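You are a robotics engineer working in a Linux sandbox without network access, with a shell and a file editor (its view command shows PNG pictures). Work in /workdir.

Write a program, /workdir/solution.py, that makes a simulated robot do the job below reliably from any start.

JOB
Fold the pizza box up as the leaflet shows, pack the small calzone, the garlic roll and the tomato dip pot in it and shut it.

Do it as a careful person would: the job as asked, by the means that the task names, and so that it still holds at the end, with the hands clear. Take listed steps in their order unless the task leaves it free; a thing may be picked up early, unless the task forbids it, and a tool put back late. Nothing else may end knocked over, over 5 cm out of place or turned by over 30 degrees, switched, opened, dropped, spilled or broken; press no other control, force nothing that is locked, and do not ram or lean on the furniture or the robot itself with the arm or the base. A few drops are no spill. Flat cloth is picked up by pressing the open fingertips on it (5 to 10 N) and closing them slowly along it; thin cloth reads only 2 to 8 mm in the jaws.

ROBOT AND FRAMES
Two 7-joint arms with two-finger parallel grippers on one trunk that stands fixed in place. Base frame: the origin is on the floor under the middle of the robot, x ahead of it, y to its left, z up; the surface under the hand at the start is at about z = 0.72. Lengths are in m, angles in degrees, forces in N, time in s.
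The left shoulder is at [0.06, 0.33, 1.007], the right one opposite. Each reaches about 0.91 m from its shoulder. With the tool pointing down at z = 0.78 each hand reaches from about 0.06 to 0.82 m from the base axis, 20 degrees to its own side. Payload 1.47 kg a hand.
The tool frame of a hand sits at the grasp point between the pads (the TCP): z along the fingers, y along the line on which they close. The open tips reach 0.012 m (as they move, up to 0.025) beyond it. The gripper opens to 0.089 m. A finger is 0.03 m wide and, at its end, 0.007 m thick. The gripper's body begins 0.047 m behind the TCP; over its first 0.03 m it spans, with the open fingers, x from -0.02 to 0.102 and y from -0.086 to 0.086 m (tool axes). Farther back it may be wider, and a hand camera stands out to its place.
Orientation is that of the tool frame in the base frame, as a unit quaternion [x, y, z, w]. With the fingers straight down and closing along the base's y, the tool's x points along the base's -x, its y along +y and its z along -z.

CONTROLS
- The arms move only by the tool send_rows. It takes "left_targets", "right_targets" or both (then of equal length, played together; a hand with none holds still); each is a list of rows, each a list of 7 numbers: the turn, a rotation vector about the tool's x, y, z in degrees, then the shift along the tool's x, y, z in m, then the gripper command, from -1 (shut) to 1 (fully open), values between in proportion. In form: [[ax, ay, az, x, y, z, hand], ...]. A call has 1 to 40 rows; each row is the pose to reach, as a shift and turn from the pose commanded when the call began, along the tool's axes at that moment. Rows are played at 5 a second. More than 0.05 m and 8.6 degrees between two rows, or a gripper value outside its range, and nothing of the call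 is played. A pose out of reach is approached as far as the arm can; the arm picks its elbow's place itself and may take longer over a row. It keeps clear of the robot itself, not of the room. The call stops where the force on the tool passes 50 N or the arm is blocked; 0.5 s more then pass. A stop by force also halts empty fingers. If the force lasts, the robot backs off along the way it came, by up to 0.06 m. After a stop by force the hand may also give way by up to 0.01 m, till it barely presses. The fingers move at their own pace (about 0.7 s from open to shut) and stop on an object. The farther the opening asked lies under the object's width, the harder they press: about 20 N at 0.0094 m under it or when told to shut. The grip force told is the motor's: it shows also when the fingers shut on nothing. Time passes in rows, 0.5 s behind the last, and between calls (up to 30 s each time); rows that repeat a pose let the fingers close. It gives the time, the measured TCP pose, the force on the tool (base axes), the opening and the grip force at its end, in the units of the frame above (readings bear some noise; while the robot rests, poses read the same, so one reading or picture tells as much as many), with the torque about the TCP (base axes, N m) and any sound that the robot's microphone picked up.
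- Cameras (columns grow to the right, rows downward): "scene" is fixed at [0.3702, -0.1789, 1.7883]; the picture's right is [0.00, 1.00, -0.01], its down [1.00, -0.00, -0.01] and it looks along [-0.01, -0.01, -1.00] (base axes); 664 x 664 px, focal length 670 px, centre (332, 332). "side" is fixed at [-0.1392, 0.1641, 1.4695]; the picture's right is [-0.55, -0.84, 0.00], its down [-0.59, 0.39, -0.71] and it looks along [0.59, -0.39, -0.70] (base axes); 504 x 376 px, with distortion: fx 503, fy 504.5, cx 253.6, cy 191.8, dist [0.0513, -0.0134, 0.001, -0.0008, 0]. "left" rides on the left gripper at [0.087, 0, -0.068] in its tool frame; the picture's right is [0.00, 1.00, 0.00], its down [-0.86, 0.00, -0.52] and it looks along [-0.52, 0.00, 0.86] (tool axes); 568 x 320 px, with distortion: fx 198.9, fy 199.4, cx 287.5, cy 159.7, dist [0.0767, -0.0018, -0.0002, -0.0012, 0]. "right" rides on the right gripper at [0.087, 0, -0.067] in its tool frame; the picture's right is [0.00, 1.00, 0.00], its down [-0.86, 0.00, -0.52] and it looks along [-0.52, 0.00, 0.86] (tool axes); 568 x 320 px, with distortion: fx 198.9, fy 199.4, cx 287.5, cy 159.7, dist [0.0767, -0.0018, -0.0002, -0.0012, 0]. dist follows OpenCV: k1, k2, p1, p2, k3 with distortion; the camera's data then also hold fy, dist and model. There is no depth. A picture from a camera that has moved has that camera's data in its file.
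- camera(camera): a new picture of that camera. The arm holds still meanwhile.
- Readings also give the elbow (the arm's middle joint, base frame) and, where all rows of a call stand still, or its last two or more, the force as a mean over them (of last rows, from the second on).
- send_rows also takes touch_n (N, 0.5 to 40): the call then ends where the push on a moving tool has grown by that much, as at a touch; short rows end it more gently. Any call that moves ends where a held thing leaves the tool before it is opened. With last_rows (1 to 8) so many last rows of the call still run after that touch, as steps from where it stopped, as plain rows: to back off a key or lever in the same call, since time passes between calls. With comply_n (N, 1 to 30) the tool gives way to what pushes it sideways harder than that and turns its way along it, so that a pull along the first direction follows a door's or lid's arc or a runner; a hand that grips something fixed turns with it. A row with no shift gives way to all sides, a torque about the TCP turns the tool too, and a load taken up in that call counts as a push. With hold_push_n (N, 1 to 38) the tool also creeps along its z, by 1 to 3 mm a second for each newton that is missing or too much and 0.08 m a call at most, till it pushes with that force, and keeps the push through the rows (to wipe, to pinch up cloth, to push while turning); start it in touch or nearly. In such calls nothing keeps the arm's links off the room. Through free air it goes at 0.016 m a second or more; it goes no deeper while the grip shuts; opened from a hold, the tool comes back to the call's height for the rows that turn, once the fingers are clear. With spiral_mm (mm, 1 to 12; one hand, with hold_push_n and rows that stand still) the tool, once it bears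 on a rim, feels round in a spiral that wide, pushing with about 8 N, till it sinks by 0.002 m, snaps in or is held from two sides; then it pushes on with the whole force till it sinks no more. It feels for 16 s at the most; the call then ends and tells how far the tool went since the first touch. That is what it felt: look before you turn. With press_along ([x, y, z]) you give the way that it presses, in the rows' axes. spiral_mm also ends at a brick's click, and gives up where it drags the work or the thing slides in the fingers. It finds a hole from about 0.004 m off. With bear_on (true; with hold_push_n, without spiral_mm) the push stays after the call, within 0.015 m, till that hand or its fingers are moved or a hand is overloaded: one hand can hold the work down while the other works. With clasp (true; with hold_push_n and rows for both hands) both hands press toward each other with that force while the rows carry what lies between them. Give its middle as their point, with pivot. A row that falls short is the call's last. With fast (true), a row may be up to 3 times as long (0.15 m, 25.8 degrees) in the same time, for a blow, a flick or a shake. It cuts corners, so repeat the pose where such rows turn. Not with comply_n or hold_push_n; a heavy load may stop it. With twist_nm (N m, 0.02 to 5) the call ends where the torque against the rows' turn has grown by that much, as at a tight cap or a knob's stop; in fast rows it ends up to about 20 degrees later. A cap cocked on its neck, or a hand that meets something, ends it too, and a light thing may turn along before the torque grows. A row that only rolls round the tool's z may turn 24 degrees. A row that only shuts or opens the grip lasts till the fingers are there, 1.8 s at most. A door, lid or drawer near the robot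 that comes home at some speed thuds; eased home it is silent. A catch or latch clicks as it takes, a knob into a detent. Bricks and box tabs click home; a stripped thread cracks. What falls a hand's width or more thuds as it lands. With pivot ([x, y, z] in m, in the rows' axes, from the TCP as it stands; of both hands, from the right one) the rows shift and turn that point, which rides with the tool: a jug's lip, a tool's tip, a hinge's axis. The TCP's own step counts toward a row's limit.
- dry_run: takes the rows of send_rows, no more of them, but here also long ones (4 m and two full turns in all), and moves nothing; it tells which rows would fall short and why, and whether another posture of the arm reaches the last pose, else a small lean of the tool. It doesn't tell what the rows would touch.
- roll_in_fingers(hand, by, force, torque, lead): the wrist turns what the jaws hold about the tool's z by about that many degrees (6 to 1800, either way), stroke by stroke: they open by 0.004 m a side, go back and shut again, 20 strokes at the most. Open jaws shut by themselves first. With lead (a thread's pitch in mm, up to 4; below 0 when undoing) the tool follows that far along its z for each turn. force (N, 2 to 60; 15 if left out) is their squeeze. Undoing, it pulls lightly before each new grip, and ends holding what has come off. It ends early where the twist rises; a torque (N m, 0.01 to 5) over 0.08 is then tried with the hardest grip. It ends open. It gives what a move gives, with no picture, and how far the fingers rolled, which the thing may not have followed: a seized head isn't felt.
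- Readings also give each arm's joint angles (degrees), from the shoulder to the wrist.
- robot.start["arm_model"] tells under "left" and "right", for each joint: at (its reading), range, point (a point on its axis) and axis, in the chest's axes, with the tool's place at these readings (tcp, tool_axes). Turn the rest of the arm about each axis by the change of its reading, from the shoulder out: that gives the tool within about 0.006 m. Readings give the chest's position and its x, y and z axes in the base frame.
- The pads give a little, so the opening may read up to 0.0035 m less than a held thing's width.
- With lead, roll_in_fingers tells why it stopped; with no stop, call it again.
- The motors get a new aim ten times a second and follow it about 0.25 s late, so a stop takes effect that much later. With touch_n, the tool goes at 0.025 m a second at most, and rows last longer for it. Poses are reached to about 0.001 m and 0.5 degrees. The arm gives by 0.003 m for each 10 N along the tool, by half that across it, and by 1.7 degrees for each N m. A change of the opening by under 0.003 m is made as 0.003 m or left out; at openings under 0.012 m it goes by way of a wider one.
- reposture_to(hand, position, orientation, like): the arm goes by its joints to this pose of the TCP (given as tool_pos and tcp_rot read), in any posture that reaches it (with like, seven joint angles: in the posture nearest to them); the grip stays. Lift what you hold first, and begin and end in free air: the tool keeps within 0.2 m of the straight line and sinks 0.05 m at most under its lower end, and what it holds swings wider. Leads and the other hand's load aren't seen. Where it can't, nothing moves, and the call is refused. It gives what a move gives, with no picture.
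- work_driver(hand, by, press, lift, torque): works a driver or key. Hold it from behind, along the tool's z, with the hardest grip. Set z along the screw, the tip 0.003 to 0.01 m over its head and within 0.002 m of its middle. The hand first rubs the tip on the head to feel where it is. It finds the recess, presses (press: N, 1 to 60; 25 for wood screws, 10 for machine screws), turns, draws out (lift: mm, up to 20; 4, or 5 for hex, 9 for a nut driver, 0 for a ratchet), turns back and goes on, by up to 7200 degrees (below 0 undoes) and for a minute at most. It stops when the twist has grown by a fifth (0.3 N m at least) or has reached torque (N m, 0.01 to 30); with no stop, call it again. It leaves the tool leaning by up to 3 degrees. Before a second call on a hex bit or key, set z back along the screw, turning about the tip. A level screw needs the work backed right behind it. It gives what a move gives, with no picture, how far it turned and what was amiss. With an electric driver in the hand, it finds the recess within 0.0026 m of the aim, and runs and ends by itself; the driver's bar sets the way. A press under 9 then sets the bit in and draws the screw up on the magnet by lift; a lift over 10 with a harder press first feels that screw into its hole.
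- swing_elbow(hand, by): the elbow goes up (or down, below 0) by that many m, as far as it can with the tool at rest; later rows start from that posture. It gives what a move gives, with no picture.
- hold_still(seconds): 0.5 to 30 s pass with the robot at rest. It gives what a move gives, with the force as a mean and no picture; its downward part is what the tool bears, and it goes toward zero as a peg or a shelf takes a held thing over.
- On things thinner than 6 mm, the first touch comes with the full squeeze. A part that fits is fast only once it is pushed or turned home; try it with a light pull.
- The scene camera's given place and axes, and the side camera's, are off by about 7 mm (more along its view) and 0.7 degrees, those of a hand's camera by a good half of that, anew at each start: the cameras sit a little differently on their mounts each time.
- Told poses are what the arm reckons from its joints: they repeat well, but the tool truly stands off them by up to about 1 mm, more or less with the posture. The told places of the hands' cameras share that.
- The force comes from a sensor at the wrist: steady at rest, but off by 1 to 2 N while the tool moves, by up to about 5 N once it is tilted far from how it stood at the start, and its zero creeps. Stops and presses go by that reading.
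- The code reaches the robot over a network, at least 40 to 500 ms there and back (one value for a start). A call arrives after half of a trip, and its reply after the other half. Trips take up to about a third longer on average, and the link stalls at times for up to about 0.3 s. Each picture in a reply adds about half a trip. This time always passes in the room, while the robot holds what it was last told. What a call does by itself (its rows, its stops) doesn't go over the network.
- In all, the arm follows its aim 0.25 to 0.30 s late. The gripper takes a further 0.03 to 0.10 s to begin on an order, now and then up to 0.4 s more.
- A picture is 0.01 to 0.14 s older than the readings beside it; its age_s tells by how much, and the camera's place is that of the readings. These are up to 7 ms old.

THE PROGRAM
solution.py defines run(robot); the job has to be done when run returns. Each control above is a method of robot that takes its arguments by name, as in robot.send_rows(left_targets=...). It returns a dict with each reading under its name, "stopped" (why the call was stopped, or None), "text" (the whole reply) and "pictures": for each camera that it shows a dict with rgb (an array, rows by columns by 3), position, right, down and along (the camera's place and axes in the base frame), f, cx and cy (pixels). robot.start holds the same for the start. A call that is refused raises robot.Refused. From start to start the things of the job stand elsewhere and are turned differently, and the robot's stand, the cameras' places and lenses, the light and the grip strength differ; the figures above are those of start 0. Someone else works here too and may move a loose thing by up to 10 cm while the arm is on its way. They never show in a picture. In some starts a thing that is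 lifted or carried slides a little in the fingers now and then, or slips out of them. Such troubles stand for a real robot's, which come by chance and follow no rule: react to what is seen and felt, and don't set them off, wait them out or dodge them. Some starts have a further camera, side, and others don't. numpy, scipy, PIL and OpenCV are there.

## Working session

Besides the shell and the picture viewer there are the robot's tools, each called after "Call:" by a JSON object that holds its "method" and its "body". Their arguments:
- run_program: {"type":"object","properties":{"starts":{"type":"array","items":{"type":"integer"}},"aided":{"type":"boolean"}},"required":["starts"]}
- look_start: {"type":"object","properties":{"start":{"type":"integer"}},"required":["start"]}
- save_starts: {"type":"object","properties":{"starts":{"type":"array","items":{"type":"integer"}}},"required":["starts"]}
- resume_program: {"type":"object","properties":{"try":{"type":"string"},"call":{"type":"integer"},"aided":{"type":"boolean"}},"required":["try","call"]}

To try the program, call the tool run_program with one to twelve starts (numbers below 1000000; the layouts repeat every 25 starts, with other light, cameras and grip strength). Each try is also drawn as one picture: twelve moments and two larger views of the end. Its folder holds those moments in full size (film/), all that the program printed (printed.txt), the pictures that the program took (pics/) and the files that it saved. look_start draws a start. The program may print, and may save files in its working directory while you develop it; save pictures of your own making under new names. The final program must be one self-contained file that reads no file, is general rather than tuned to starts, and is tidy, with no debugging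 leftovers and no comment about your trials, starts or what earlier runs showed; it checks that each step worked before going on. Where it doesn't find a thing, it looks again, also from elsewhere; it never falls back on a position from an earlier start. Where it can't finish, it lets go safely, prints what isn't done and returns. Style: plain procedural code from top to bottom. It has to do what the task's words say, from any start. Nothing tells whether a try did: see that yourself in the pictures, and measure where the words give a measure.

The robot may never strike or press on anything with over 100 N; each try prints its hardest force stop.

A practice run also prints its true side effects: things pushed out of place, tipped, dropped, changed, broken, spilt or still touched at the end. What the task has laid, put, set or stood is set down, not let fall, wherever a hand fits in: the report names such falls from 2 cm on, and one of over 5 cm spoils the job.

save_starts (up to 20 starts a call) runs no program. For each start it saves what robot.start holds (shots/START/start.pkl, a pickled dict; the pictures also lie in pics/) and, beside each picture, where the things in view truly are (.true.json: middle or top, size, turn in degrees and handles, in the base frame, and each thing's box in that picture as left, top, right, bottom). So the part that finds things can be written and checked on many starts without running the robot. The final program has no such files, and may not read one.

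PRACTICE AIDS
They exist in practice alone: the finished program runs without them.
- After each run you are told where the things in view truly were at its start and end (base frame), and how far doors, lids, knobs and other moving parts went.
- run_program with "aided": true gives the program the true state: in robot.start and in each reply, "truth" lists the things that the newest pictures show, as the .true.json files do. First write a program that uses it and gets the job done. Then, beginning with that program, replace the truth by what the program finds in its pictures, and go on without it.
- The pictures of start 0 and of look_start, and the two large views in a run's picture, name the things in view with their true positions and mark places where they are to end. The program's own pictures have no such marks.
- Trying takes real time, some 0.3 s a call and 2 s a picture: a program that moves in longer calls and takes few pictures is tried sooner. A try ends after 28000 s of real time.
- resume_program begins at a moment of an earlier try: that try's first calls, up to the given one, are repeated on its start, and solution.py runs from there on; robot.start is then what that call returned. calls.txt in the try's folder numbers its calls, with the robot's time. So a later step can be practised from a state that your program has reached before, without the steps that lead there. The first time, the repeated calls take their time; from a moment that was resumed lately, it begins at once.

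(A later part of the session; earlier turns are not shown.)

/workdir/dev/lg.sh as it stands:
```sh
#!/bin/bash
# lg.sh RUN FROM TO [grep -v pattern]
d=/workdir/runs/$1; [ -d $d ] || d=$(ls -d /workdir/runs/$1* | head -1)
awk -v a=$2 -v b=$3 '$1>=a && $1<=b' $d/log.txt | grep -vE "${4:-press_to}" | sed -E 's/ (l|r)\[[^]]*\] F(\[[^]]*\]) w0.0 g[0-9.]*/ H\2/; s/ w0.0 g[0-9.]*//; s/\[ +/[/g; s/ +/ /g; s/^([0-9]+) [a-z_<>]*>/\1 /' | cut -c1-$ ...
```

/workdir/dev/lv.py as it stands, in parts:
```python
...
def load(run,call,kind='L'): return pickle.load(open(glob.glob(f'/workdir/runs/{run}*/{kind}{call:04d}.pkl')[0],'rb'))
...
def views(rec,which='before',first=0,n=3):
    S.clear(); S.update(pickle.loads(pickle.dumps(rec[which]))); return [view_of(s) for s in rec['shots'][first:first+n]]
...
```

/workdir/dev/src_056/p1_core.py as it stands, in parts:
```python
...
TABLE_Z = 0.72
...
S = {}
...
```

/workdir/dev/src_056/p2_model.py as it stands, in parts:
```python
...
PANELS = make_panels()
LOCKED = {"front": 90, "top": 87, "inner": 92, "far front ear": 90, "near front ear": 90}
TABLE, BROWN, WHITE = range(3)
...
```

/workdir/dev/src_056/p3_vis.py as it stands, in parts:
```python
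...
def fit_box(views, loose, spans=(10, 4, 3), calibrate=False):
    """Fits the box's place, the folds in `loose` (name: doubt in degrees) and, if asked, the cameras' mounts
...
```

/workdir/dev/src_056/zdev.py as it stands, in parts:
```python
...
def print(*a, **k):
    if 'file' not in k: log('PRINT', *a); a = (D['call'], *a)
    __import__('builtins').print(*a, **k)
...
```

View /workdir/dev/b.png

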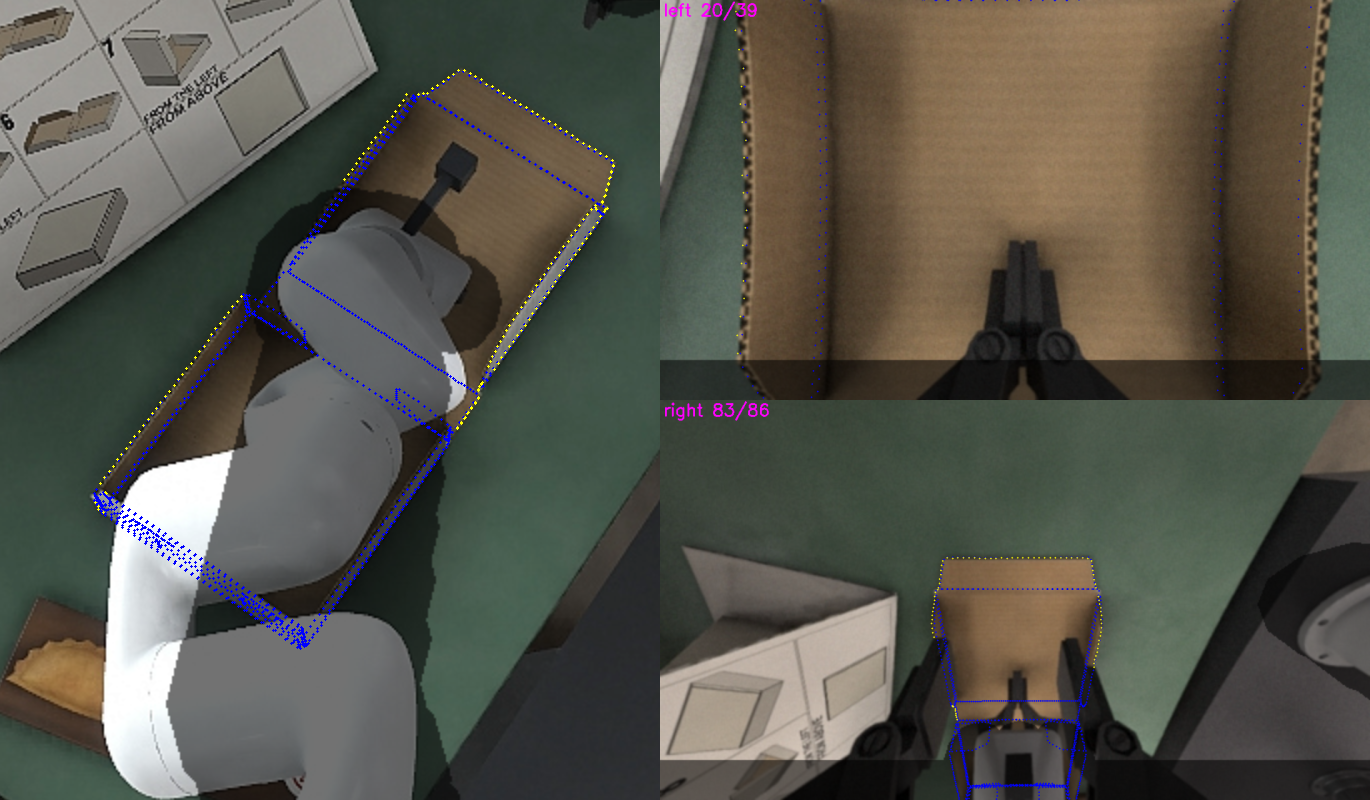

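```bash
cd /workdir; nproc; cat > dev/reloc.py <<'E'
import os; os.environ['OMP_NUM_THREADS']=os.environ['OPENBLAS_NUM_THREADS']='1'
exec(open('/workdir/dev/lv.py').read())
from multiprocessing import Pool
def one(f):
    rec=pickle.load(open(f,'rb'))
    if 'box' not in rec or len(rec['shots'])<3 or rec['shots'][0]['name']!='scene' or rec['args']: return None
    vs=[v for v in views(rec) if v['origin'][2]>TABLE_Z+.1]
    if S['locked']: S['folds'].update(LOCKED)
    loose={n:6 for n,a in S['folds'].items() if abs(a)>3 and not (S['locked'] and n in LOCKED)}
    k=S['box'].copy(); r=fit_box(vs,loose,(10,6,4,3))
    return f[14:],r[0],r[1]*1000,r[2],(S['box']-rec['box'])*[1000,1000,1],(S['box']-k)*[1000,1000,1]
fs=sorted(sum([glob.glob(f'/workdir/runs/{p}/L*.pkl') for p in sys.argv[1:]],[]))
with Pool(int(os.cpu_count())) as p: R=[r for r in p.map(one,fs,4) if r]
print(len(R),'share pct',np.percentile([r[1] for r in R],[0,1,5,50]).round(2),'doubt',np.percentile([r[2] for r in R],[50,95,99,100]).round(2))
for r in R:
    if r[1]<.6 or r[2]>.7 or r[3]>.35 or abs(r[4]).max()>2.5: print(r[0],f'{r[1]:.2f} {r[2]:.2f} {r[3]:.2f}','err',r[4].round(1),'moved',r[5].round(1))
E
sed -i 's/LOCKED = {"front": 90, "top": 87, "inner": 92, "far front ear": 90, "near front ear": 90}/LOCKED = {"front": 90, "top": 87, "inner": 92, "far wall": 90, "near wall": 90, "far front ear": 90, "near front ear": 90}/' src/p2_model.py; time python3 dev/reloc.py '058*' | head -70
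```

```text
2
379 share pct [0.57 0.64 0.74 0.9 ] doubt [0.32 0.53 0.62 0.72]
058_start10/L0857.pkl 0.57 0.34 0.20 err [-0.3  0.1  0.3] moved [ 0.1 -0.4 -0. ]
058_start5/L0414.pkl 0.85 0.72 0.14 err [ 1.5 -0.2 -0. ] moved [ 0.5 -0.5 -0. ]
058_start9/L0395.pkl 0.90 0.72 0.09 err [ 0.5 -2.9 -0.2] moved [-0.7 -0.5  0. ]
058_start9/L0410.pkl 0.90 0.70 0.10 err [ 0.6 -2.7 -0.2] moved [ 0.3 -0.1  0.1]
058_start9/L0471.pkl 0.89 0.29 0.07 err [ 1.3 -3.7 -0.1] moved [ 1.  -2.1 -0.2]
058_start9/L0482.pkl 0.94 0.24 0.06 err [ 0.3 -2.9 -0.1] moved [-0.4 -3.2  0.2]
058_start9/L0533.pkl 0.83 0.29 0.07 err [ 0.5 -4.3 -0. ] moved [-1.2 -1.8  0.1]
058_start9/L0544.pkl 0.91 0.25 0.06 err [ 0.7 -3.1 -0.1] moved [-0.1 -2.7 -0.2]
058_start9/L0549.pkl 0.74 0.36 0.11 err [ 0.9 -2.7 -0.1] moved [0.4 0.7 0. ]
058_start9/L0559.pkl 0.79 0.36 0.10 err [ 1.1 -3.1 -0.1] moved [ 0.4 -0.5 -0.1]
058_start9/L0597.pkl 0.77 0.49 0.11 err [ 1.5 -2.6 -0.2] moved [-2.   1.4 -0.3]
real	1m16.053s
user	2m27.210s
sys	0m1.435s
```

```bash
cd /workdir; W=190 dev/lg.sh 058_start10 845 895 "press_to"; grep "#####" runs/058_start10/log.txt | cut -c1-150
```

```text
845 travel l*[40.1 219.6 200.4] F[-0.5 0.3 0.6] j[37 -4 -16 125 -1 59 22] 
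846 rise r*[0.7 -90.3 266.3] F[0.1 -0.6 -0.6] w79.6 j[27 -16 -9 131 22 59 7] back=54 lid=55
847 travel r*[39.9 -380.2 259.7] F[0.1 -0.2 -0.9] j[11 -9 -22 120 -3 68 -10] 
848 elbow_up H[0.1 -0.3 -0.8] j[11 -9 -22 120 -3 68 -10] 
848 ! right hand out of reach, approached as far as the arm can: row 1
849 shut_lid 
852 LOCATE [0.439 -0.042 0.383] [0.71, 0.71] err[-0.5 0.4 0.4] back:83/54 lid:18/55 flap:87/48 fW:99/96 nW:109/98 6.1s
853 travel l*[0.4 182.1 139.8] F[-0.4 0.1 0.7] w50.4 j[29 -4 -20 143 56 48 58] 
854 travel r*[0.4 -191.1 204.7] F[-0. -0.5 -0.3] w80.3 j[22 -15 -19 139 21 56 -8] 
857 LOCATE [0.439 -0.042 0.389] [0.57, 0.57] err[-0.4 0.1 0.4] back:82/54 lid:20/55 flap:87/48 fW:99/96 nW:109/98 3.3s
858 bring_lid_over l*[-0.3 121.2 33.4] F[-0.2 0.3 0.5] w50.4 
859 bring_lid_over r*[0.8 -87.5 194.7] F[0.1 -0.6 -0.7] w80.3 lid=58
860 bring_lid_over l[1. 126.6 33.7] F[-0. 7.6 1.2] w50.4 g1.3 r*[12.3 -83.4 95.5] F[-0.2 -8.1 3.3] w86.1 back=67 lid=60 fbe=113 fW=102 nW=104
860 ! stopped in row 39 (right hand): the force on the tool passed its limit at 52 N (the readings are from after the stop); the commanded pose is now the measured one
861 let_go l*[-0.1 176. 77.7] F[-0.4 0.1 0.6] w50.4 back=70 lid=59 fbe=119 nbe=116
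862 rise l*[-0.6 176.1 97.2] F[-0.1 -0.1 0.3] w50.4 
862 PRINT Starting the step again: a move was cut short: stopped in row 39 (right hand): the force on the tool passed its limit at 52 N (the readings are from after the stop); the commanded 
863 rise l*[-0.3 176.1 118.4] F[-0.4 0.4 0.6] w50.4 fbe=120 nbe=116
864 rise r*[12.1 -77.5 125.1] F[-0. -1.2 -0.4] w80.0 back=68 fbe=90 fW=96 nbe=89 nW=99
865 rise l*[-1.3 176.4 136.8] F[-0.3 0.1 0.5] w50.4 j[50 -5 -26 139 10 42 107] 
866 travel l*[40.8 219.6 200.8] F[-0.3 0.1 0.6] j[47 -4 -26 124 -2 59 23] fw=92 nw=92
867 elbow_up H[-0.6 -0.2 0.7] j[47 -4 -26 124 -2 59 23] 
867 ! left hand out of reach, approached as far as the arm can: row 1
868 rise r*[11. -76.9 265.1] F[0.1 -0.5 -1. ] w80.0 j[24 -14 -7 132 29 56 1] back=54 lid=55
869 travel r*[39.3 -380.3 262.9] F[-0. -0.3 -0.7] j[7 -10 -18 120 -4 68 -10] 
872 LOCATE [0.442 -0.029 1.061] [0.87] err[-0.2 0.7 0.3] back:55/54 lid:54/55 flap:86/48 2.3s
873 travel l*[-0.6 181.8 140.1] F[-0.4 0.1 0.7] w50.1 j[38 -5 -30 144 54 48 59] 
874 travel r*[1.8 -165.8 197.1] F[0.2 -0.4 -0.7] w79.6 j[18 -12 -9 138 25 53 -7] 
877 LOCATE [0.442 -0.029 1.063] [0.71, 0.71] err[-0.3 0.2 0.3] flap:82/48 3.9s
878 bring_lid_over l*[0.7 122.2 33.1] F[-0.4 0.3 0.7] w50.1 
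879 bring_lid_over r*[0.1 -91.3 195.6] F[-0.1 -0.7 -0.7] w79.6 lid=58
880 bring_lid_over l[1.5 128. 33. ] F[0.1 7.1 0.5] w50.4 g0.6 r*[13.3 -83.9 98.5] F[-0.2 -7.9 1.4] w86.4 back=66 lid=60 fbe=108 fW=97
880 ! stopped in row 38 (right hand): the force on the tool passed its limit at 52 N (the readings are from after the stop); the commanded pose is now the measured one
881 let_go l*[0. 176. 77.2] F[-0.5 0.3 0.7] w50.1 top=87 inner=92 back=68 lid=59 fbe=113 nbe=110
882 rise l*[-0.4 177.2 96.9] F[-0.8 0. 0.6] w50.1 
882 PRINT Starting the step again: a move was cut short: stopped in row 38 (right hand): the force on the tool passed its limit at 52 N (the readings are from after the stop); the commanded 
883 rise l*[0.1 176.8 118.3] F[-0.2 0.5 0.5] w50.1 
884 rise r*[12.6 -79.1 124.6] F[0.2 -1.9 0.3] w80.3 back=67 fbe=91 fW=96 nbe=89
885 rise l*[0.1 176.3 137.6] F[-0.6 0.3 0.7] w50.1 j[51 -6 -30 140 10 42 105] 
886 travel l*[40.2 220.2 199.9] F[-0.6 0.1 0.5] j[49 -5 -30 126 -3 59 21] 
887 elbow_up H[-0.4 0.3 0.7] j[49 -5 -30 126 -3 59 21] 
887 ! left hand out of reach, approached as far as the arm can: row 1
888 rise r*[12.4 -78.9 265.9] F[-0.2 -0.4 -0.8] w80.0 j[18 -12 0 130 30 56 0] back=54 lid=55
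889 travel r*[39.1 -380.2 260.1] F[-0. -0.1 -0.7] j[2 -8 -12 119 -2 69 -10] 
892 LOCATE [0.444 -0.013 2.621] [0.86] err[-0.2 0.6 0.2] back:55/54 lid:54/55 flap:80/49 2.4s
892 ##### 825 shut_lid [0.444 -0.013 2.621] e[0.5 0.7 0.4] el0.34 back=54 lid=55 flap=49
892 PRINT Stopped: the lid does not stay shut. Not done: shut the lid
893 travel l*[39.9 220. 200.2] F[-0.4 -0.2 0.4] j[48 -7 -31 127 -4 58 22] 
894 elbow_up H[-0.5 0.1 0.6] j[48 -7 -31 127 -4 58 22] 
894 ! left hand out of reach, approached as far as the arm can: row 1
895 travel r*[39.4 -380.8 260.7] F[-0. -0.1 -0.8] j[4 -6 -11 117 -1 69 -9] 
15 ##### 0 find_box [  0.459  -0.19  -27.352] e[1.2 0.8 0.2] el0.25 
226 ##### 15 side_walls [ 0.431 -0.18  -0.803] e[1.2 1.1 0.3] el0.31 fw=94 ffe=-38 fbe=-38 nw=94 nfe=-40 nbe=-40
337 ##### 226 fold_ears [ 0.431 -0.18  -0.707] e[1.  1.2 0.3] el0.29 fw=89 ffe=89 fbe=89 nw=89 nfe=88 nbe=88
384 ##### 337 front_wall [ 0.431 -0.18  -0.499] e[0.3 0.8 0.3] el0.36 front=50
460 ##### 384 front_wall [ 0.43  -0.181  0.12 ] e[0.9 0.8 0.3] el0.36 front=89 top=88 inner=91
609 ##### 460 _lid_edges [ 0.439 -0.044  0.142] e[0.5 0.7 0.6] el0.25 flap=58 fW=96 nW=99
650 ##### 609 raise_lid [ 0.438 -0.043  0.361] e[0.7 0.5 0.2] el0.35 back=34 nbe=90
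825 ##### 650 pack_food [ 0.438 -0.043  0.294] e[0.8 0.5 0.2] el0.35 nbe=88
892 ##### 825 shut_lid [ 0.444 -0.013  2.621] e[0.5 0.7 0.4] el0.34 back=54 lid=55 flap=49
```

```bash
cd /workdir; W=190 dev/lg.sh 058_start10 825 844 "press_to"; for s in 3 4 5 6 8; do echo == $s; grep -E "bring_lid_over|tuck_flap" runs/058_start$s/log.txt | sed -E 's/\[ +/[/g; s/ +/ /g; s/^([0-9]+) [a-z_<>]*>/\1 /' | grep -v travel | sed -n '2,9p' | cut -c1-170; done
```

```text
825 LOCATE [0.438 -0.043 0.294] [0.89] err[-0.5 0.2 0.1] 0.5s
825 ##### 650 pack_food [0.438 -0.043 0.294] e[0.8 0.5 0.2] el0.35 nbe=88
825 ===== shut_lid
826 travel l*[0.8 181.6 140.1] F[-0.5 0.1 0.3] w50.1 j[18 -3 -9 143 56 49 58] 
827 travel r*[-0.2 -412.5 93.7] F[0.3 -0.8 -0.7] w80.0 j[6 10 -35 132 30 56 -50] 
830 LOCATE [0.438 -0.044 0.32 ] [0.73] err[-0.1 0.1 0.2] 0.5s
831 bring_lid_over l*[-0.4 121. 33.6] F[-0.3 0.2 0.3] w50.1 
832 bring_lid_over r*[1.6 -87.3 196.6] F[0.5 -1.6 -0.4] w80.0 lid=20
833 bring_lid_over r*[1.7 -75.7 57.1] F[-0. -0.1 0.9] w80.3 g1.3 back=90 lid=72 fbe=90 nbe=90
834 bring_lid_over r*[2.2 -70.1 57.3] F[0.3 -1.7 0.4] w80.0 lid=73
835 tuck_flap l*[-0.4 164.5 52.3] F[-0.1 0.2 0.3] w50.1 
836 tuck_flap l*[-0.7 106.2 50.8] F[-0.5 4.9 0. ] w49.7 r[2.1 -70.6 60.3] F[-1.7 -4.1 6. ] w81.6 g6.8 back=87 flap=93
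837 tuck_flap r*[3.2 -71.2 51.2] F[-1.8 -4.2 11.1] w82.4 g8.0 back=86 lid=80 flap=101
838 tuck_flap l*[-1.1 136.5 58.8] F[-0.9 0.2 0.4] w50.1 back=90 lid=82 flap=60
838 ! stopped in row 8 (right hand): the held thing left the tool; the commanded pose is now the measured one
839 tuck_flap l*[-0.2 179.8 77.6] F[-0.7 0.3 0.5] w50.1 
840 tuck_flap r*[1.7 -69.9 39.3] F[-1.7 -1.7 5.2] w80.9 g3.0 lid=86 flap=46
841 tuck_flap r[1.9 -69.9 39. ] F[-1.2 -1.5 5. ] w80.3 g2.5 
842 tuck_flap r*[1.3 -90.6 136.2] F[0.1 -0.7 -0.8] w79.6 back=67 lid=58 flap=48
843 rise l*[-0.8 179.8 117.5] F[-0.8 -0.1 0.3] w50.1 fbe=88 nbe=88
844 rise l*[-0.3 179.7 137.6] F[-0.5 0.5 0.2] w50.1 j[38 -5 -15 139 12 42 105] 
== 3
976 bring_lid_over r*[1.2 -84.7 192.9] F[-0.1 -0.9 0.5] w79.7 lid=22
977 bring_lid_over r*[0.7 -75.8 53.8] F[-0.8 0.5 2. ] w80.3 g1.2 back=90 lid=75 fbe=90 nbe=90
978 bring_lid_over r*[0.9 -69.9 53.4] F[-0.8 -0.5 1.5] w80.0 g0.6 lid=76
979 tuck_flap l*[-0.5 164.6 51.1] F[1.1 -0.5 0. ] w49.6 
980 tuck_flap l*[-0.5 105.7 51.2] F[0.1 4.3 0.4] w49.9 r[1.3 -71.1 56.6] F[-2.4 -2.7 6.4] w82.2 g4.3 back=87 flap=98
981 tuck_flap r*[1.9 -71.2 46.7] F[-2.2 -3.3 9.5] w82.8 g5.8 lid=84 flap=104
982 tuck_flap l*[-0.2 179.5 76.6] F[1. -0.5 -0.1] w49.6 r[1.5 -71. 43.9] F[0. -1.7 4.4] w80.9 g1.8 lid=86 flap=90
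983 tuck_flap r*[1.2 -70.5 40.1] F[-0.2 -0.9 2.8] w80.9 g1.8 lid=89 flap=89
== 4
730 bring_lid_over r*[-0.4 -85. 194.4] F[0.6 -1.2 0.9] w79.9 lid=21
731 bring_lid_over r*[-0.3 -75.8 56.3] F[0.6 -0.2 3.1] w80.9 g0.9 back=90 lid=72 fbe=90 nbe=90
732 bring_lid_over r*[-0.1 -70.3 56.3] F[0.6 -1. 2.3] w80.4 lid=73
733 tuck_flap l*[0.3 164.7 51.4] F[0.8 0.3 0.4] w49.7 
734 tuck_flap l*[0.3 106.3 50.9] F[1.4 4.1 -0.8] w49.7 r[0.1 -71.4 59.3] F[-1.4 -2.8 7.9] w82.8 g5.0 back=85 lid=75 flap=92
735 tuck_flap r*[1.4 -70.5 50.1] F[-1.7 -2. 11.2] w83.5 g6.3 lid=80 flap=101
736 tuck_flap l*[-0.3 180.1 77.1] F[0.8 -0.2 0.4] w49.7 r[1.2 -70.7 47. ] F[0.4 -1.8 7. ] w82.1 g3.3 back=86 lid=83 flap=87
737 tuck_flap r*[1.8 -69.3 44.9] F[-3.1 0.6 17.6] w85.9 g10.8 
== 5
875 bring_lid_over r*[1.3 -87.4 195.2] F[1. -2.6 1.4] w80.5 lid=20
876 bring_lid_over r*[0.9 -75.3 55.6] F[1. -1.4 3.2] w80.9 g1.2 back=90 lid=73 fbe=90 nbe=90
877 bring_lid_over r*[0.8 -69.1 56.1] F[1.2 -2.7 2.5] w80.5 g0.4 lid=74
878 tuck_flap l*[0.1 163.9 51.8] F[-0. -0.2 0.5] w49.5 
879 tuck_flap l*[0.1 105.2 51.5] F[0.9 2.9 -0.8] w49.5 r[1.4 -70.2 59.5] F[-1.7 -4.5 7.9] w82.5 g4.1 back=88 flap=97
880 tuck_flap r*[2.7 -70.6 49.2] F[-0.2 -5.3 10.1] w82.8 g5.6 lid=81 flap=104
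881 tuck_flap l*[-0. 179.5 77.7] F[-0. -0.1 0.6] w49.5 r[2.3 -70.4 46.3] F[2. -4.2 5.9] w81.2 g2.6 lid=83 flap=92
882 tuck_flap r*[2. -70.2 40.7] F[1. -3.2 2.9] w79.5 g0.8 lid=88 flap=91
== 6
822 bring_lid_over r*[1. -85.6 194.6] F[-0.4 0.9 -0.9] w79.6 lid=21
823 bring_lid_over r*[1.2 -76.2 55.4] F[-0.3 2.6 1.3] w80.2 g1.3 back=90 lid=73 fbe=90 nbe=90
824 bring_lid_over r*[0.9 -70. 55.4] F[-0.5 0.9 0.3] w79.9 
825 tuck_flap l*[0.1 164.3 50.7] F[-0.1 -0.2 0.2] w49.6 lid=74
826 tuck_flap l*[0.7 106.7 51.2] F[0.8 5.6 0.4] w49.6 r[1.2 -71.2 58.7] F[-2.8 -1.6 5.3] w81.9 g5.8 back=88 flap=94
827 tuck_flap l[0.4 106. 51.3] F[0.8 4.4 0.5] w49.6 r*[2.6 -69.9 50.9] F[-4.1 -1.3 11.8] w83.3 g7.9 back=90 lid=77 flap=104
828 tuck_flap l*[-0.3 179.8 76.8] F[-0.1 -0.3 0.2] w49.6 r[2.9 -70.3 47.5] F[-0.8 -0.7 5.8] w81.6 g4.0 lid=79 flap=94
829 tuck_flap r*[1.3 -70.3 36.8] F[0.5 0.5 1.6] w80.2 g1.2 lid=90 flap=90
== 8
813 bring_lid_over r*[0.6 -85.2 194.1] F[1.1 -1.6 0.7] w79.7 lid=21
814 bring_lid_over r*[0.5 -75.2 55.6] F[0.8 -0.4 2.1] w80.3 g1.2 back=90 lid=73 fbe=90 nbe=90
815 bring_lid_over r*[0.8 -70. 55.4] F[0.6 -1.6 1.4] w80.0 g0.6 lid=74
816 tuck_flap l*[-0.3 164.5 51.9] F[-0.1 -0.4 -0.2] w49.6 
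817 tuck_flap l*[-0.4 106.1 51.3] F[-0.4 5.6 0.4] w49.9 r[1.4 -70.9 58.4] F[-1.3 -4.3 7.2] w81.5 g6.4 back=86 lid=76 flap=93
818 tuck_flap r*[2. -70.7 47.7] F[-0. -3.1 8.4] w81.2 g5.0 lid=82 flap=103
819 tuck_flap l*[-0.7 119.5 53.9] F[-0.2 -0.2 0.1] w49.6 lid=85 flap=90
820 tuck_flap l*[0. 179.9 77.7] F[-0.3 0. 0.1] w49.6 
```

```bash
cd /workdir; for s in 2 3 4 5 6 8 9 10; do echo -n "$s: "; grep "#####" runs/058_start$s/log.txt | sed -E 's/.*##### ([0-9]+) .* e(\[[^]]*\]) el([0-9.]+).*/\1\2/' | tr -s ' ' | tr '\n' ' '; echo; done; grep -E "LOCATE|SURVEY" runs/058_start9/log.txt | sed -E 's/ +/ /g' | awk 'NR%4==1' | cut -c1-110; W=170 dev/lg.sh 058_start4 737 742
```

```text
2: 0[0.6 0.8 0.1] 15[0.6 1.5 0.1] 145[0.5 0.9 0.2] 291[0.3 1.4 0.1] 342[0.5 0.8 0.2] 417[0.3 1. 0.2] 569[39.7 88.9 0.3] 
3: 0[0.5 0.3 0. ] 15[1.1 0.6 0.1] 380[1.3 0.4 0.1] 494[2.2 0.4 0.2] 545[1. 0.7 0.1] 622[1.5 1.2 0.2] 781[1.1 1. 0.3] 823[0.4 2.1 0.2] 969[0.9 1. 0.1] 
4: 0[0.2 0.9 0.2] 15[0.5 1.2 0.2] 143[2.5 1.3 0.3] 252[3. 0.7 0.3] 301[2.5 0.8 0.3] 376[0.9 0.7 0.2] 534[0.7 1. 0.2] 575[1.7 1. 0.3] 723[0.5 0.6 0.3] 
5: 0[1.5 0.4 0.2] 15[1.6 1. 0.2] 208[1.4 1.1 0.2] 351[1.7 2.1 0.2] 397[1.4 0.3 0.4] 470[1.7 0.9 0.3] 641[1.4 0.6 0.2] 682[1.3 1.1 0.3] 868[1.6 0.4 0.1] 
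6: 0[0. 0.6 0.1] 15[0.3 1. 0.2] 142[0.8 0.5 0.2] 285[0.4 0.1 0.2] 334[0.4 0.5 0.2] 406[0.3 1.2 0.1] 563[0.6 0.6 0.2] 605[0.7 0.7 0.1] 815[0.1 0.3 0.1] 
8: 0[0.8 0.2 0. ] 15[1.1 0.5 0.1] 137[2.1 0.3 0.2] 247[2.9 0.9 0.3] 294[1.4 0.5 0.1] 368[1.2 1.6 0.1] 522[0.4 1. 0.2] 563[0.8 1. 0.1] 806[2.6 1.3 0.1] 
9: 0[1.1 1.9 0.3] 15[1.3 2. 0.3] 173[1.2 2. 0.3] 341[1.1 2.1 0.3] 391[0.7 3. 0.3] 467[1.7 4.3 0.3] 
10: 0[1.2 0.8 0.2] 15[1.2 1.1 0.3] 226[1. 1.2 0.3] 337[0.3 0.8 0.3] 384[0.9 0.8 0.3] 460[0.5 0.7 0.6] 609[0.7 0.5 0.2] 650[0.8 0.5 0.2] 825[0.5 0.7 0.4] 
13 SURVEY [ 0.332 -0.117 1.904] [0.9] err[ 1.1 -1.9 -0.3] 6.3s
63 LOCATE [ 0.405 -0.132 -0.525] [0.89] err[ 0.7 -1.7 -0. ] 0.4s
129 LOCATE [ 0.367 -0.13 1.006] [0.8] err[ 1.1 -1.3 -0.3] nw:90/94 0.4s
198 LOCATE [ 0.358 -0.13 0.442] [0.94] err[ 0.5 -1.7 -0.1] 0.4s
230 LOCATE [ 0.359 -0.131 0.32 ] [0.84] err[ 0.9 -1.9 -0.3] 0.4s
269 LOCATE [ 0.359 -0.13 0.488] [0.87] err[ 0.5 -1.7 -0.1] 0.3s
319 LOCATE [ 0.425 -0.131 -0.653] [0.83] err[ 0.6 -1.3 -0.1] fw:94/90 fbe:91/88 nfe:90/88 0.4s
358 LOCATE [ 0.425 -0.127 -0.751] [0.74] err[ 1. 2.1 -0.2] fw:94/90 ffe:94/90 nfe:92/88 0.3s
439 LOCATE [ 0.423 -0.132 -0.183] [0.86] err[ 0.4 -1.6 -0.2] front:89/90 top:87/81 inner:90/98 2.6s
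471 LOCATE [ 0.424 -0.135 -0.194] [0.92] err[ 0.6 -3.7 0. ] fbe:91/88 nbe:89/86 0.4s
523 LOCATE [ 0.367 0. -0.144] [0.78] err[ 1.7 -2.2 -0.3] fW:97/96 1.2s
559 LOCATE [ 0.437 0.001 -0.108] [0.78] err[ 0.8 -3. -0.1] fW:101/96 0.4s
629 LOCATE [ 0.437 0.001 -0.193] [0.91] err[ 0.8 -3.2 -0.2] flap:-4/0 fbe:91/88 nbe:89/86 1.0s
669 LOCATE [ 0.436 0.003 -0.139] [0.71, 0.71] err[ 0.3 -2. -0. ] fW:101/96 nW:93/97 3.0s
725 LOCATE [ 0.436 0.003 -0.133] [0.7, 0.69, 0.65, 0.66, 0.68, 0.68, 0.69, 0.7] err[ 0.1 -1.6 -0.1] fW:101/96 
737 tuck_flap r*[1.8 -69.3 44.9] F[-3.1 0.6 17.6] w85.9 g10.8 
738 tuck_flap r[2.3 -69.4 44.9] F[-2.1 0.4 17.2] w85.9 g11.0 
739 tuck_flap r*[1.4 -76.9 48.1] F[0.1 -1.2 2.6] w79.9 g0.6 
739 ! stopped in row 3 (right hand): the held thing left the tool; the commanded pose is now the measured one
740 tuck_flap r*[-0.2 -89.2 134.4] F[0.3 -0.2 0.9] w79.7 
741 rise l*[0.1 180.3 117.6] F[0.9 0.2 0.5] w49.7 
742 rise l*[0.2 179.7 137.4] F[1. 0.5 0.3] w49.7 j[35 -1 -6 135 13 42 110] 
```

```bash
cd /workdir; grep -E "LOCATE|PRINT|====" runs/058_start3/log.txt | sed -E 's/ +/ /g' | awk '$1<330' | cut -c1-100; python3 - <<'E'
import pickle
d=pickle.load(open('/workdir/runs/058_start3/state_fold_side_walls.pkl','rb'))['S']; print({k:d[k] for k in ('edge','wall','home','lane','board')})
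E
```

```text
0 ===== find_box
15 ===== fold_side_walls
20 LOCATE [ 0.469 -0.197 -6.86 ] [0.91] err[ 0.7 -0.4 -0. ] 0.4s
43 LOCATE [ 0.466 -0.198 -6.03 ] [0.88] err[ 0.4 -0.5 -0.1] 0.4s
48 LOCATE [ 0.467 -0.198 -5.99 ] [0.91] err[ 0.5 -0.5 -0. ] 0.4s
71 LOCATE [ 0.464 -0.198 -5.364] [0.88] err[ 0.8 -0.5 -0. ] 0.5s
76 LOCATE [ 0.464 -0.198 -5.349] [0.9] err[ 0.8 -0.6 -0. ] 0.4s
95 LOCATE [ 0.462 -0.198 -4.675] [0.88] err[ 0.9 -0.4 -0. ] 0.5s
100 LOCATE [ 0.462 -0.198 -4.631] [0.92] err[ 1.1 -0.4 0. ] 0.4s
121 LOCATE [ 0.459 -0.198 -4.126] [0.88] err[ 0.8 -0.4 -0. ] 0.5s
126 LOCATE [ 0.459 -0.198 -4.099] [0.91] err[ 1. -0.4 -0. ] 0.4s
147 LOCATE [ 0.457 -0.198 -3.605] [0.89] err[ 0.7 -0.4 -0. ] 0.5s
152 LOCATE [ 0.457 -0.198 -3.577] [0.92] err[ 0.9 -0.3 0.1] 0.4s
171 LOCATE [ 0.455 -0.198 -3.242] [0.89] err[ 0.8 -0.3 -0.1] 0.5s
176 LOCATE [ 0.455 -0.198 -3.204] [0.92] err[ 0.9 -0.4 -0.1] 0.4s
196 LOCATE [ 0.453 -0.198 -2.891] [0.88] err[ 0.6 -0.3 -0. ] 0.4s
201 LOCATE [ 0.453 -0.198 -2.868] [0.9] err[ 0.8 -0.5 0. ] 0.4s
221 LOCATE [ 0.452 -0.198 -2.554] [0.87] err[ 0.8 -0.4 0. ] 0.5s
226 LOCATE [ 0.452 -0.198 -2.508] [0.88] err[ 0.9 -0.3 0.1] 0.4s
247 LOCATE [ 0.45 -0.198 -2.277] [0.86] err[ 0.9 -0.5 -0. ] 0.4s
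252 LOCATE [ 0.45 -0.198 -2.246] [0.88] err[ 0.9 -0.4 0. ] 0.4s
273 LOCATE [ 0.448 -0.198 -1.92 ] [0.85] err[ 0.7 -0.3 -0. ] 0.4s
273 PRINT Starting the step again: the box could not be shifted to a free place
278 LOCATE [ 0.448 -0.198 -1.921] [0.86] err[ 0.7 -0.3 -0. ] nw:-2/0 1.3s
283 LOCATE [ 0.448 -0.198 -1.831] [0.93] err[ 0.3 -0.2 0. ] 0.5s
294 LOCATE [ 0.448 -0.198 -1.89 ] [0.92] err[ 0.6 -0.3 0. ] 0.4s
322 LOCATE [ 0.449 -0.199 -1.355] [0.93] err[ 0.7 -0.1 -0.1] nw:96/95 nfe:-42/-42 nbe:-41/-42 2.6s
{'edge': np.float64(0.28500000000000014), 'wall': np.float64(-0.6999999999999998), 'home': 0.44, 'lane': np.float64(-0.19999999999999918), 'board': np.float64(0.06500000000000083)}
```

```bash
cd /workdir/src; wc -l *.py; cat p1_core.py
```

```text
   12 mk.py
  236 p1_core.py
   77 p2_model.py
  222 p3_vis.py
   85 p4_look.py
  445 p5_fold.py
  253 p6_food.py
   65 p7_shut.py
   64 p8_run.py
  105 zdev.py
 1564 total
"""Folds the flat pizza box, packs the calzone, the garlic roll and the dip pot, and shuts the box."""
import re

import cv2
import numpy as np
from scipy.spatial.transform import Rotation as Rot

TABLE_Z = 0.72
TABLE_LENGTH = 1.0
CARD = 0.003
SHOULDER = {"left": np.array([0.06, 0.33]), "right": np.array([0.06, -0.33])}
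SHOULDER_Z = 1.007
SIDE = {"left": 1, "right": -1}
OTHER = {"left": "right", "right": "left"}
FULL_OPEN = 0.0888
HALF_FINGER = 0.015
UP = np.array([0.0, 0.0, 1.0])

# The robot, its last reply, each hand's commanded pose, and all that is known of the box and the room.
S = {}


class Trouble(Exception):
    pass


# ---------------------------------------------------------------- frames and poses


def turn(axis, degrees):
    return Rot.from_rotvec(np.asarray(axis, float) * degrees, degrees=True)


def flat(degrees):
    a = np.radians(degrees)
    return np.array([np.cos(a), np.sin(a), 0.0])


def heading_of(v):
    return np.degrees(np.arctan2(v[1], v[0]))


def wrap(degrees):
    return (degrees + 180) % 360 - 180


def unit(v):
    return v / np.linalg.norm(v, axis=-1, keepdims=True)


def box_turn(box=None):
    """A box's place is (x, y, turn). Its X runs toward the far side wall and its Y toward the front wall."""
    return turn(UP, (S["box"] if box is None else box)[2])


def to_base(point, box=None):
    box = S["box"] if box is None else box
    return np.array([box[0], box[1], TABLE_Z]) + box_turn(box).apply(point)


def to_box(point):
    return box_turn().inv().apply(np.asarray(point) - [S["box"][0], S["box"][1], TABLE_Z])


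def tip_length(opening):
    """How far the fingertips reach beyond the TCP."""
    return np.sqrt(0.0533 ** 2 - (opening / 2 - 0.0097) ** 2) - 0.0283


def hand_turn(heading, lean=0.0, toward=0.0):
    """Fingers down, the camera's side toward `heading`, the wrist leaning toward `toward`."""
    return turn(flat(toward + 90), lean) * turn(UP, heading) * turn([1, 0, 0], 180)


def tip_pose(point, rot, opening, x=0.0, y=0.0, box=None):
    """The pose that puts the point (x, y) of the fingertips' plane at a point of the box frame."""
    rot = box_turn(box) * rot
    return to_base(point, box) - rot.apply([x, y, tip_length(opening)]), rot, opening


def shifted(hand, by, opening=None):
    """The hand's commanded pose, shifted along the box's axes."""
    pos, rot, now = S[hand]
    return pos + box_turn().apply(by), rot, now if opening is None else opening


def carried(hand, box, by=0.0):
    """The hand's commanded pose, taken along with the box to another place."""
    pos, rot, opening = S[hand]
    return to_base(to_box(pos) + by, box), turn(UP, box[2] - S["box"][2]) * rot, opening


def measured(hand):
    reply = S["reply"]
    return np.array(reply[hand + "_tool_pos"]), Rot.from_quat(reply[hand + "_tcp_rot"])


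def tip_place(hand):
    pos, rot = measured(hand)
    return to_box(pos + rot.apply([0, 0, tip_length(S["reply"][hand + "_width"])]))


def force(hand):
    return box_turn().inv().apply(S["reply"][hand + "_ft_force"])


# ---------------------------------------------------------------- moving the arms


def note(reply):
    S["reply"] = reply
    S["clicks"] += " ".join(re.findall("heard:.*", reply["text"])).count("click")
    return reply


def sync(hand, stopped=False):
    """Takes the measured pose as the commanded one."""
    pos, rot = measured(hand)
    _, aim, opening = S[hand]
    S[hand] = pos, rot if stopped or (aim.inv() * rot).magnitude() > 0.012 else aim, opening


def rows_through(hand, poses, step):
    pos, rot, _ = S[hand]
    rows = []
    for pose in poses:
        spin = (rot.inv() * pose[1]).as_rotvec(degrees=True)
        count = int(max(np.linalg.norm(pose[0] - pos) / step, np.linalg.norm(spin) / 8) + 0.999) or 1
        for share in np.arange(1, count + 1) / count:
            rows.append((pos + (pose[0] - pos) * share, rot * turn(spin, share), pose[2]))
        pos, rot, _ = pose
    return rows


def move_hands(ways, step=0.04, **options):
    """Leads hands through lists of (position, turn, opening), `step` a row. Tells whether a touch ended the move."""
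    rows = {hand: rows_through(hand, poses, step) for hand, poses in ways.items()}
    count = max(len(r) for r in rows.values())
    first = 0
    while first < count:
        targets, last = {}, {}
        for hand, r in rows.items():
            pos, rot, _ = S[hand]
            part = [r[min(i, len(r) - 1)] for i in range(first, min(first + 40, count))]
            targets[hand + "_targets"] = [
                [*(rot.inv() * q).as_rotvec(degrees=True).tolist(), *rot.inv().apply(p - pos).tolist(),
                 float(np.clip(2 * w / FULL_OPEN - 1, -1, 1))] for p, q, w in part]
            last[hand] = part[-1]
        reply = note(S["robot"].send_rows(**targets, **options))
        S.update(last)
        why = reply["stopped"]
        if "out of reach" in reply["text"] and max(np.linalg.norm(measured(h)[0] - S[h][0]) for h in rows) > 0.005:
            why = why or "out of reach"
        if not why:
            first += 40
            continue
        for hand in SIDE:
            if hand in rows or "limit" in why:
                sync(hand, stopped=hand in rows)
        if "left the tool" in why and not S["carrying"]:
            first += max(int(re.search(r"row (\d+)", why).group(1)) - 2, 1)
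        elif "touch_n" in options and not re.search("limit|reach|left the tool", why):
            return True
        else:
            raise Trouble("a move was cut short: " + why)
    return False


def move(hand, poses, step=0.04, **options):
    return move_hands({hand: poses}, step, **options)


def dwell(seconds):
    note(S["robot"].hold_still(seconds=seconds))


def rise(hand, height):
    """Goes straight up, as far as the arm reaches."""
    lack = TABLE_Z + height - S[hand][0][2]
    try:
        if lack > 0.005:
            move(hand, [shifted(hand, UP * lack)], 0.03)
    except Trouble as trouble:
        if "reach" not in str(trouble):
            raise
    sync(hand)


def wrist_roll(hand, pos, rot):
    """The camera's heading, counted from the line that runs from the shoulder to the hand."""
    return wrap(heading_of(rot.apply([1, 0, 0])) - heading_of(pos[:2] - SHOULDER[hand]))


def travel(hand, pose, height=0.16):
    """Up, across and down to a pose, turning the way that the wrist allows."""
    rise(hand, height)
    pos, rot, _ = S[hand]
    goal = np.append(pose[0][:2], max(pose[0][2], TABLE_Z + height))
    h0, h1 = (heading_of(r.apply([1, 0, 0])) for r in (rot, pose[1]))
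    rolled = wrist_roll(hand, goal, pose[1]) - wrist_roll(hand, pos, rot)
    spin = rolled + wrap(h1 - h0 - rolled)
    rest = (rot.inv() * turn(UP, -spin) * pose[1]).as_rotvec(degrees=True)
    count = int(max(np.linalg.norm(goal - pos) / 0.045, (abs(spin) + np.linalg.norm(rest)) / 8)) + 1
    way = [(pos + (goal - pos) * s, turn(UP, spin * s) * rot * turn(rest, s), pose[2])
           for s in np.arange(1, count + 1) / count]
    move(hand, way + [pose], 0.046)
    sync(hand)


def reposture(hand, pos, rot):
    """Goes to a pose with the elbow straight above the line from the shoulder to the hand."""
    bearing = heading_of(pos[:2] - SHOULDER[hand])
    like = [-SIDE[hand] * bearing, -10, 0, 110, 0, 70, SIDE[hand] * wrist_roll(hand, pos, rot)]
    note(S["robot"].reposture_to(hand=hand, position=pos.tolist(), orientation=rot.as_quat().tolist(),
                                 like=[float(a) for a in like]))
    S[hand] = (*measured(hand), S[hand][2])


def elbow_up(hand):
    """Brings an elbow that has swung to the side back over the arm, away from the wall."""
    if abs(S["reply"][hand + "_joint angles"][2]) > 20:
        note(S["robot"].swing_elbow(hand=hand, by=0.3))
    if abs(S["reply"][hand + "_joint angles"][2]) > 35:
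        reposture(hand, *S[hand][:2])


def press_to(hand, wanted, rest):
    """Leans on what the hand touches until it pushes with the force wanted (box axes)."""
    arm = tip_place(hand) - to_box([*SHOULDER[hand], SHOULDER_Z])
    give = max(0.0011 * arm[:2] @ arm[:2], 0.0002)
    for _ in range(12):
        lack = np.asarray(wanted) + force(hand) - rest
        if np.abs(lack).max() < 2:
            break
        by = give * lack - (give - 0.0002) * unit(arm) * (unit(arm) @ lack)  # the arm is stiff along its length
        move(hand, [shifted(hand, by / max(1, np.linalg.norm(by) / 0.008))] * 2)
```

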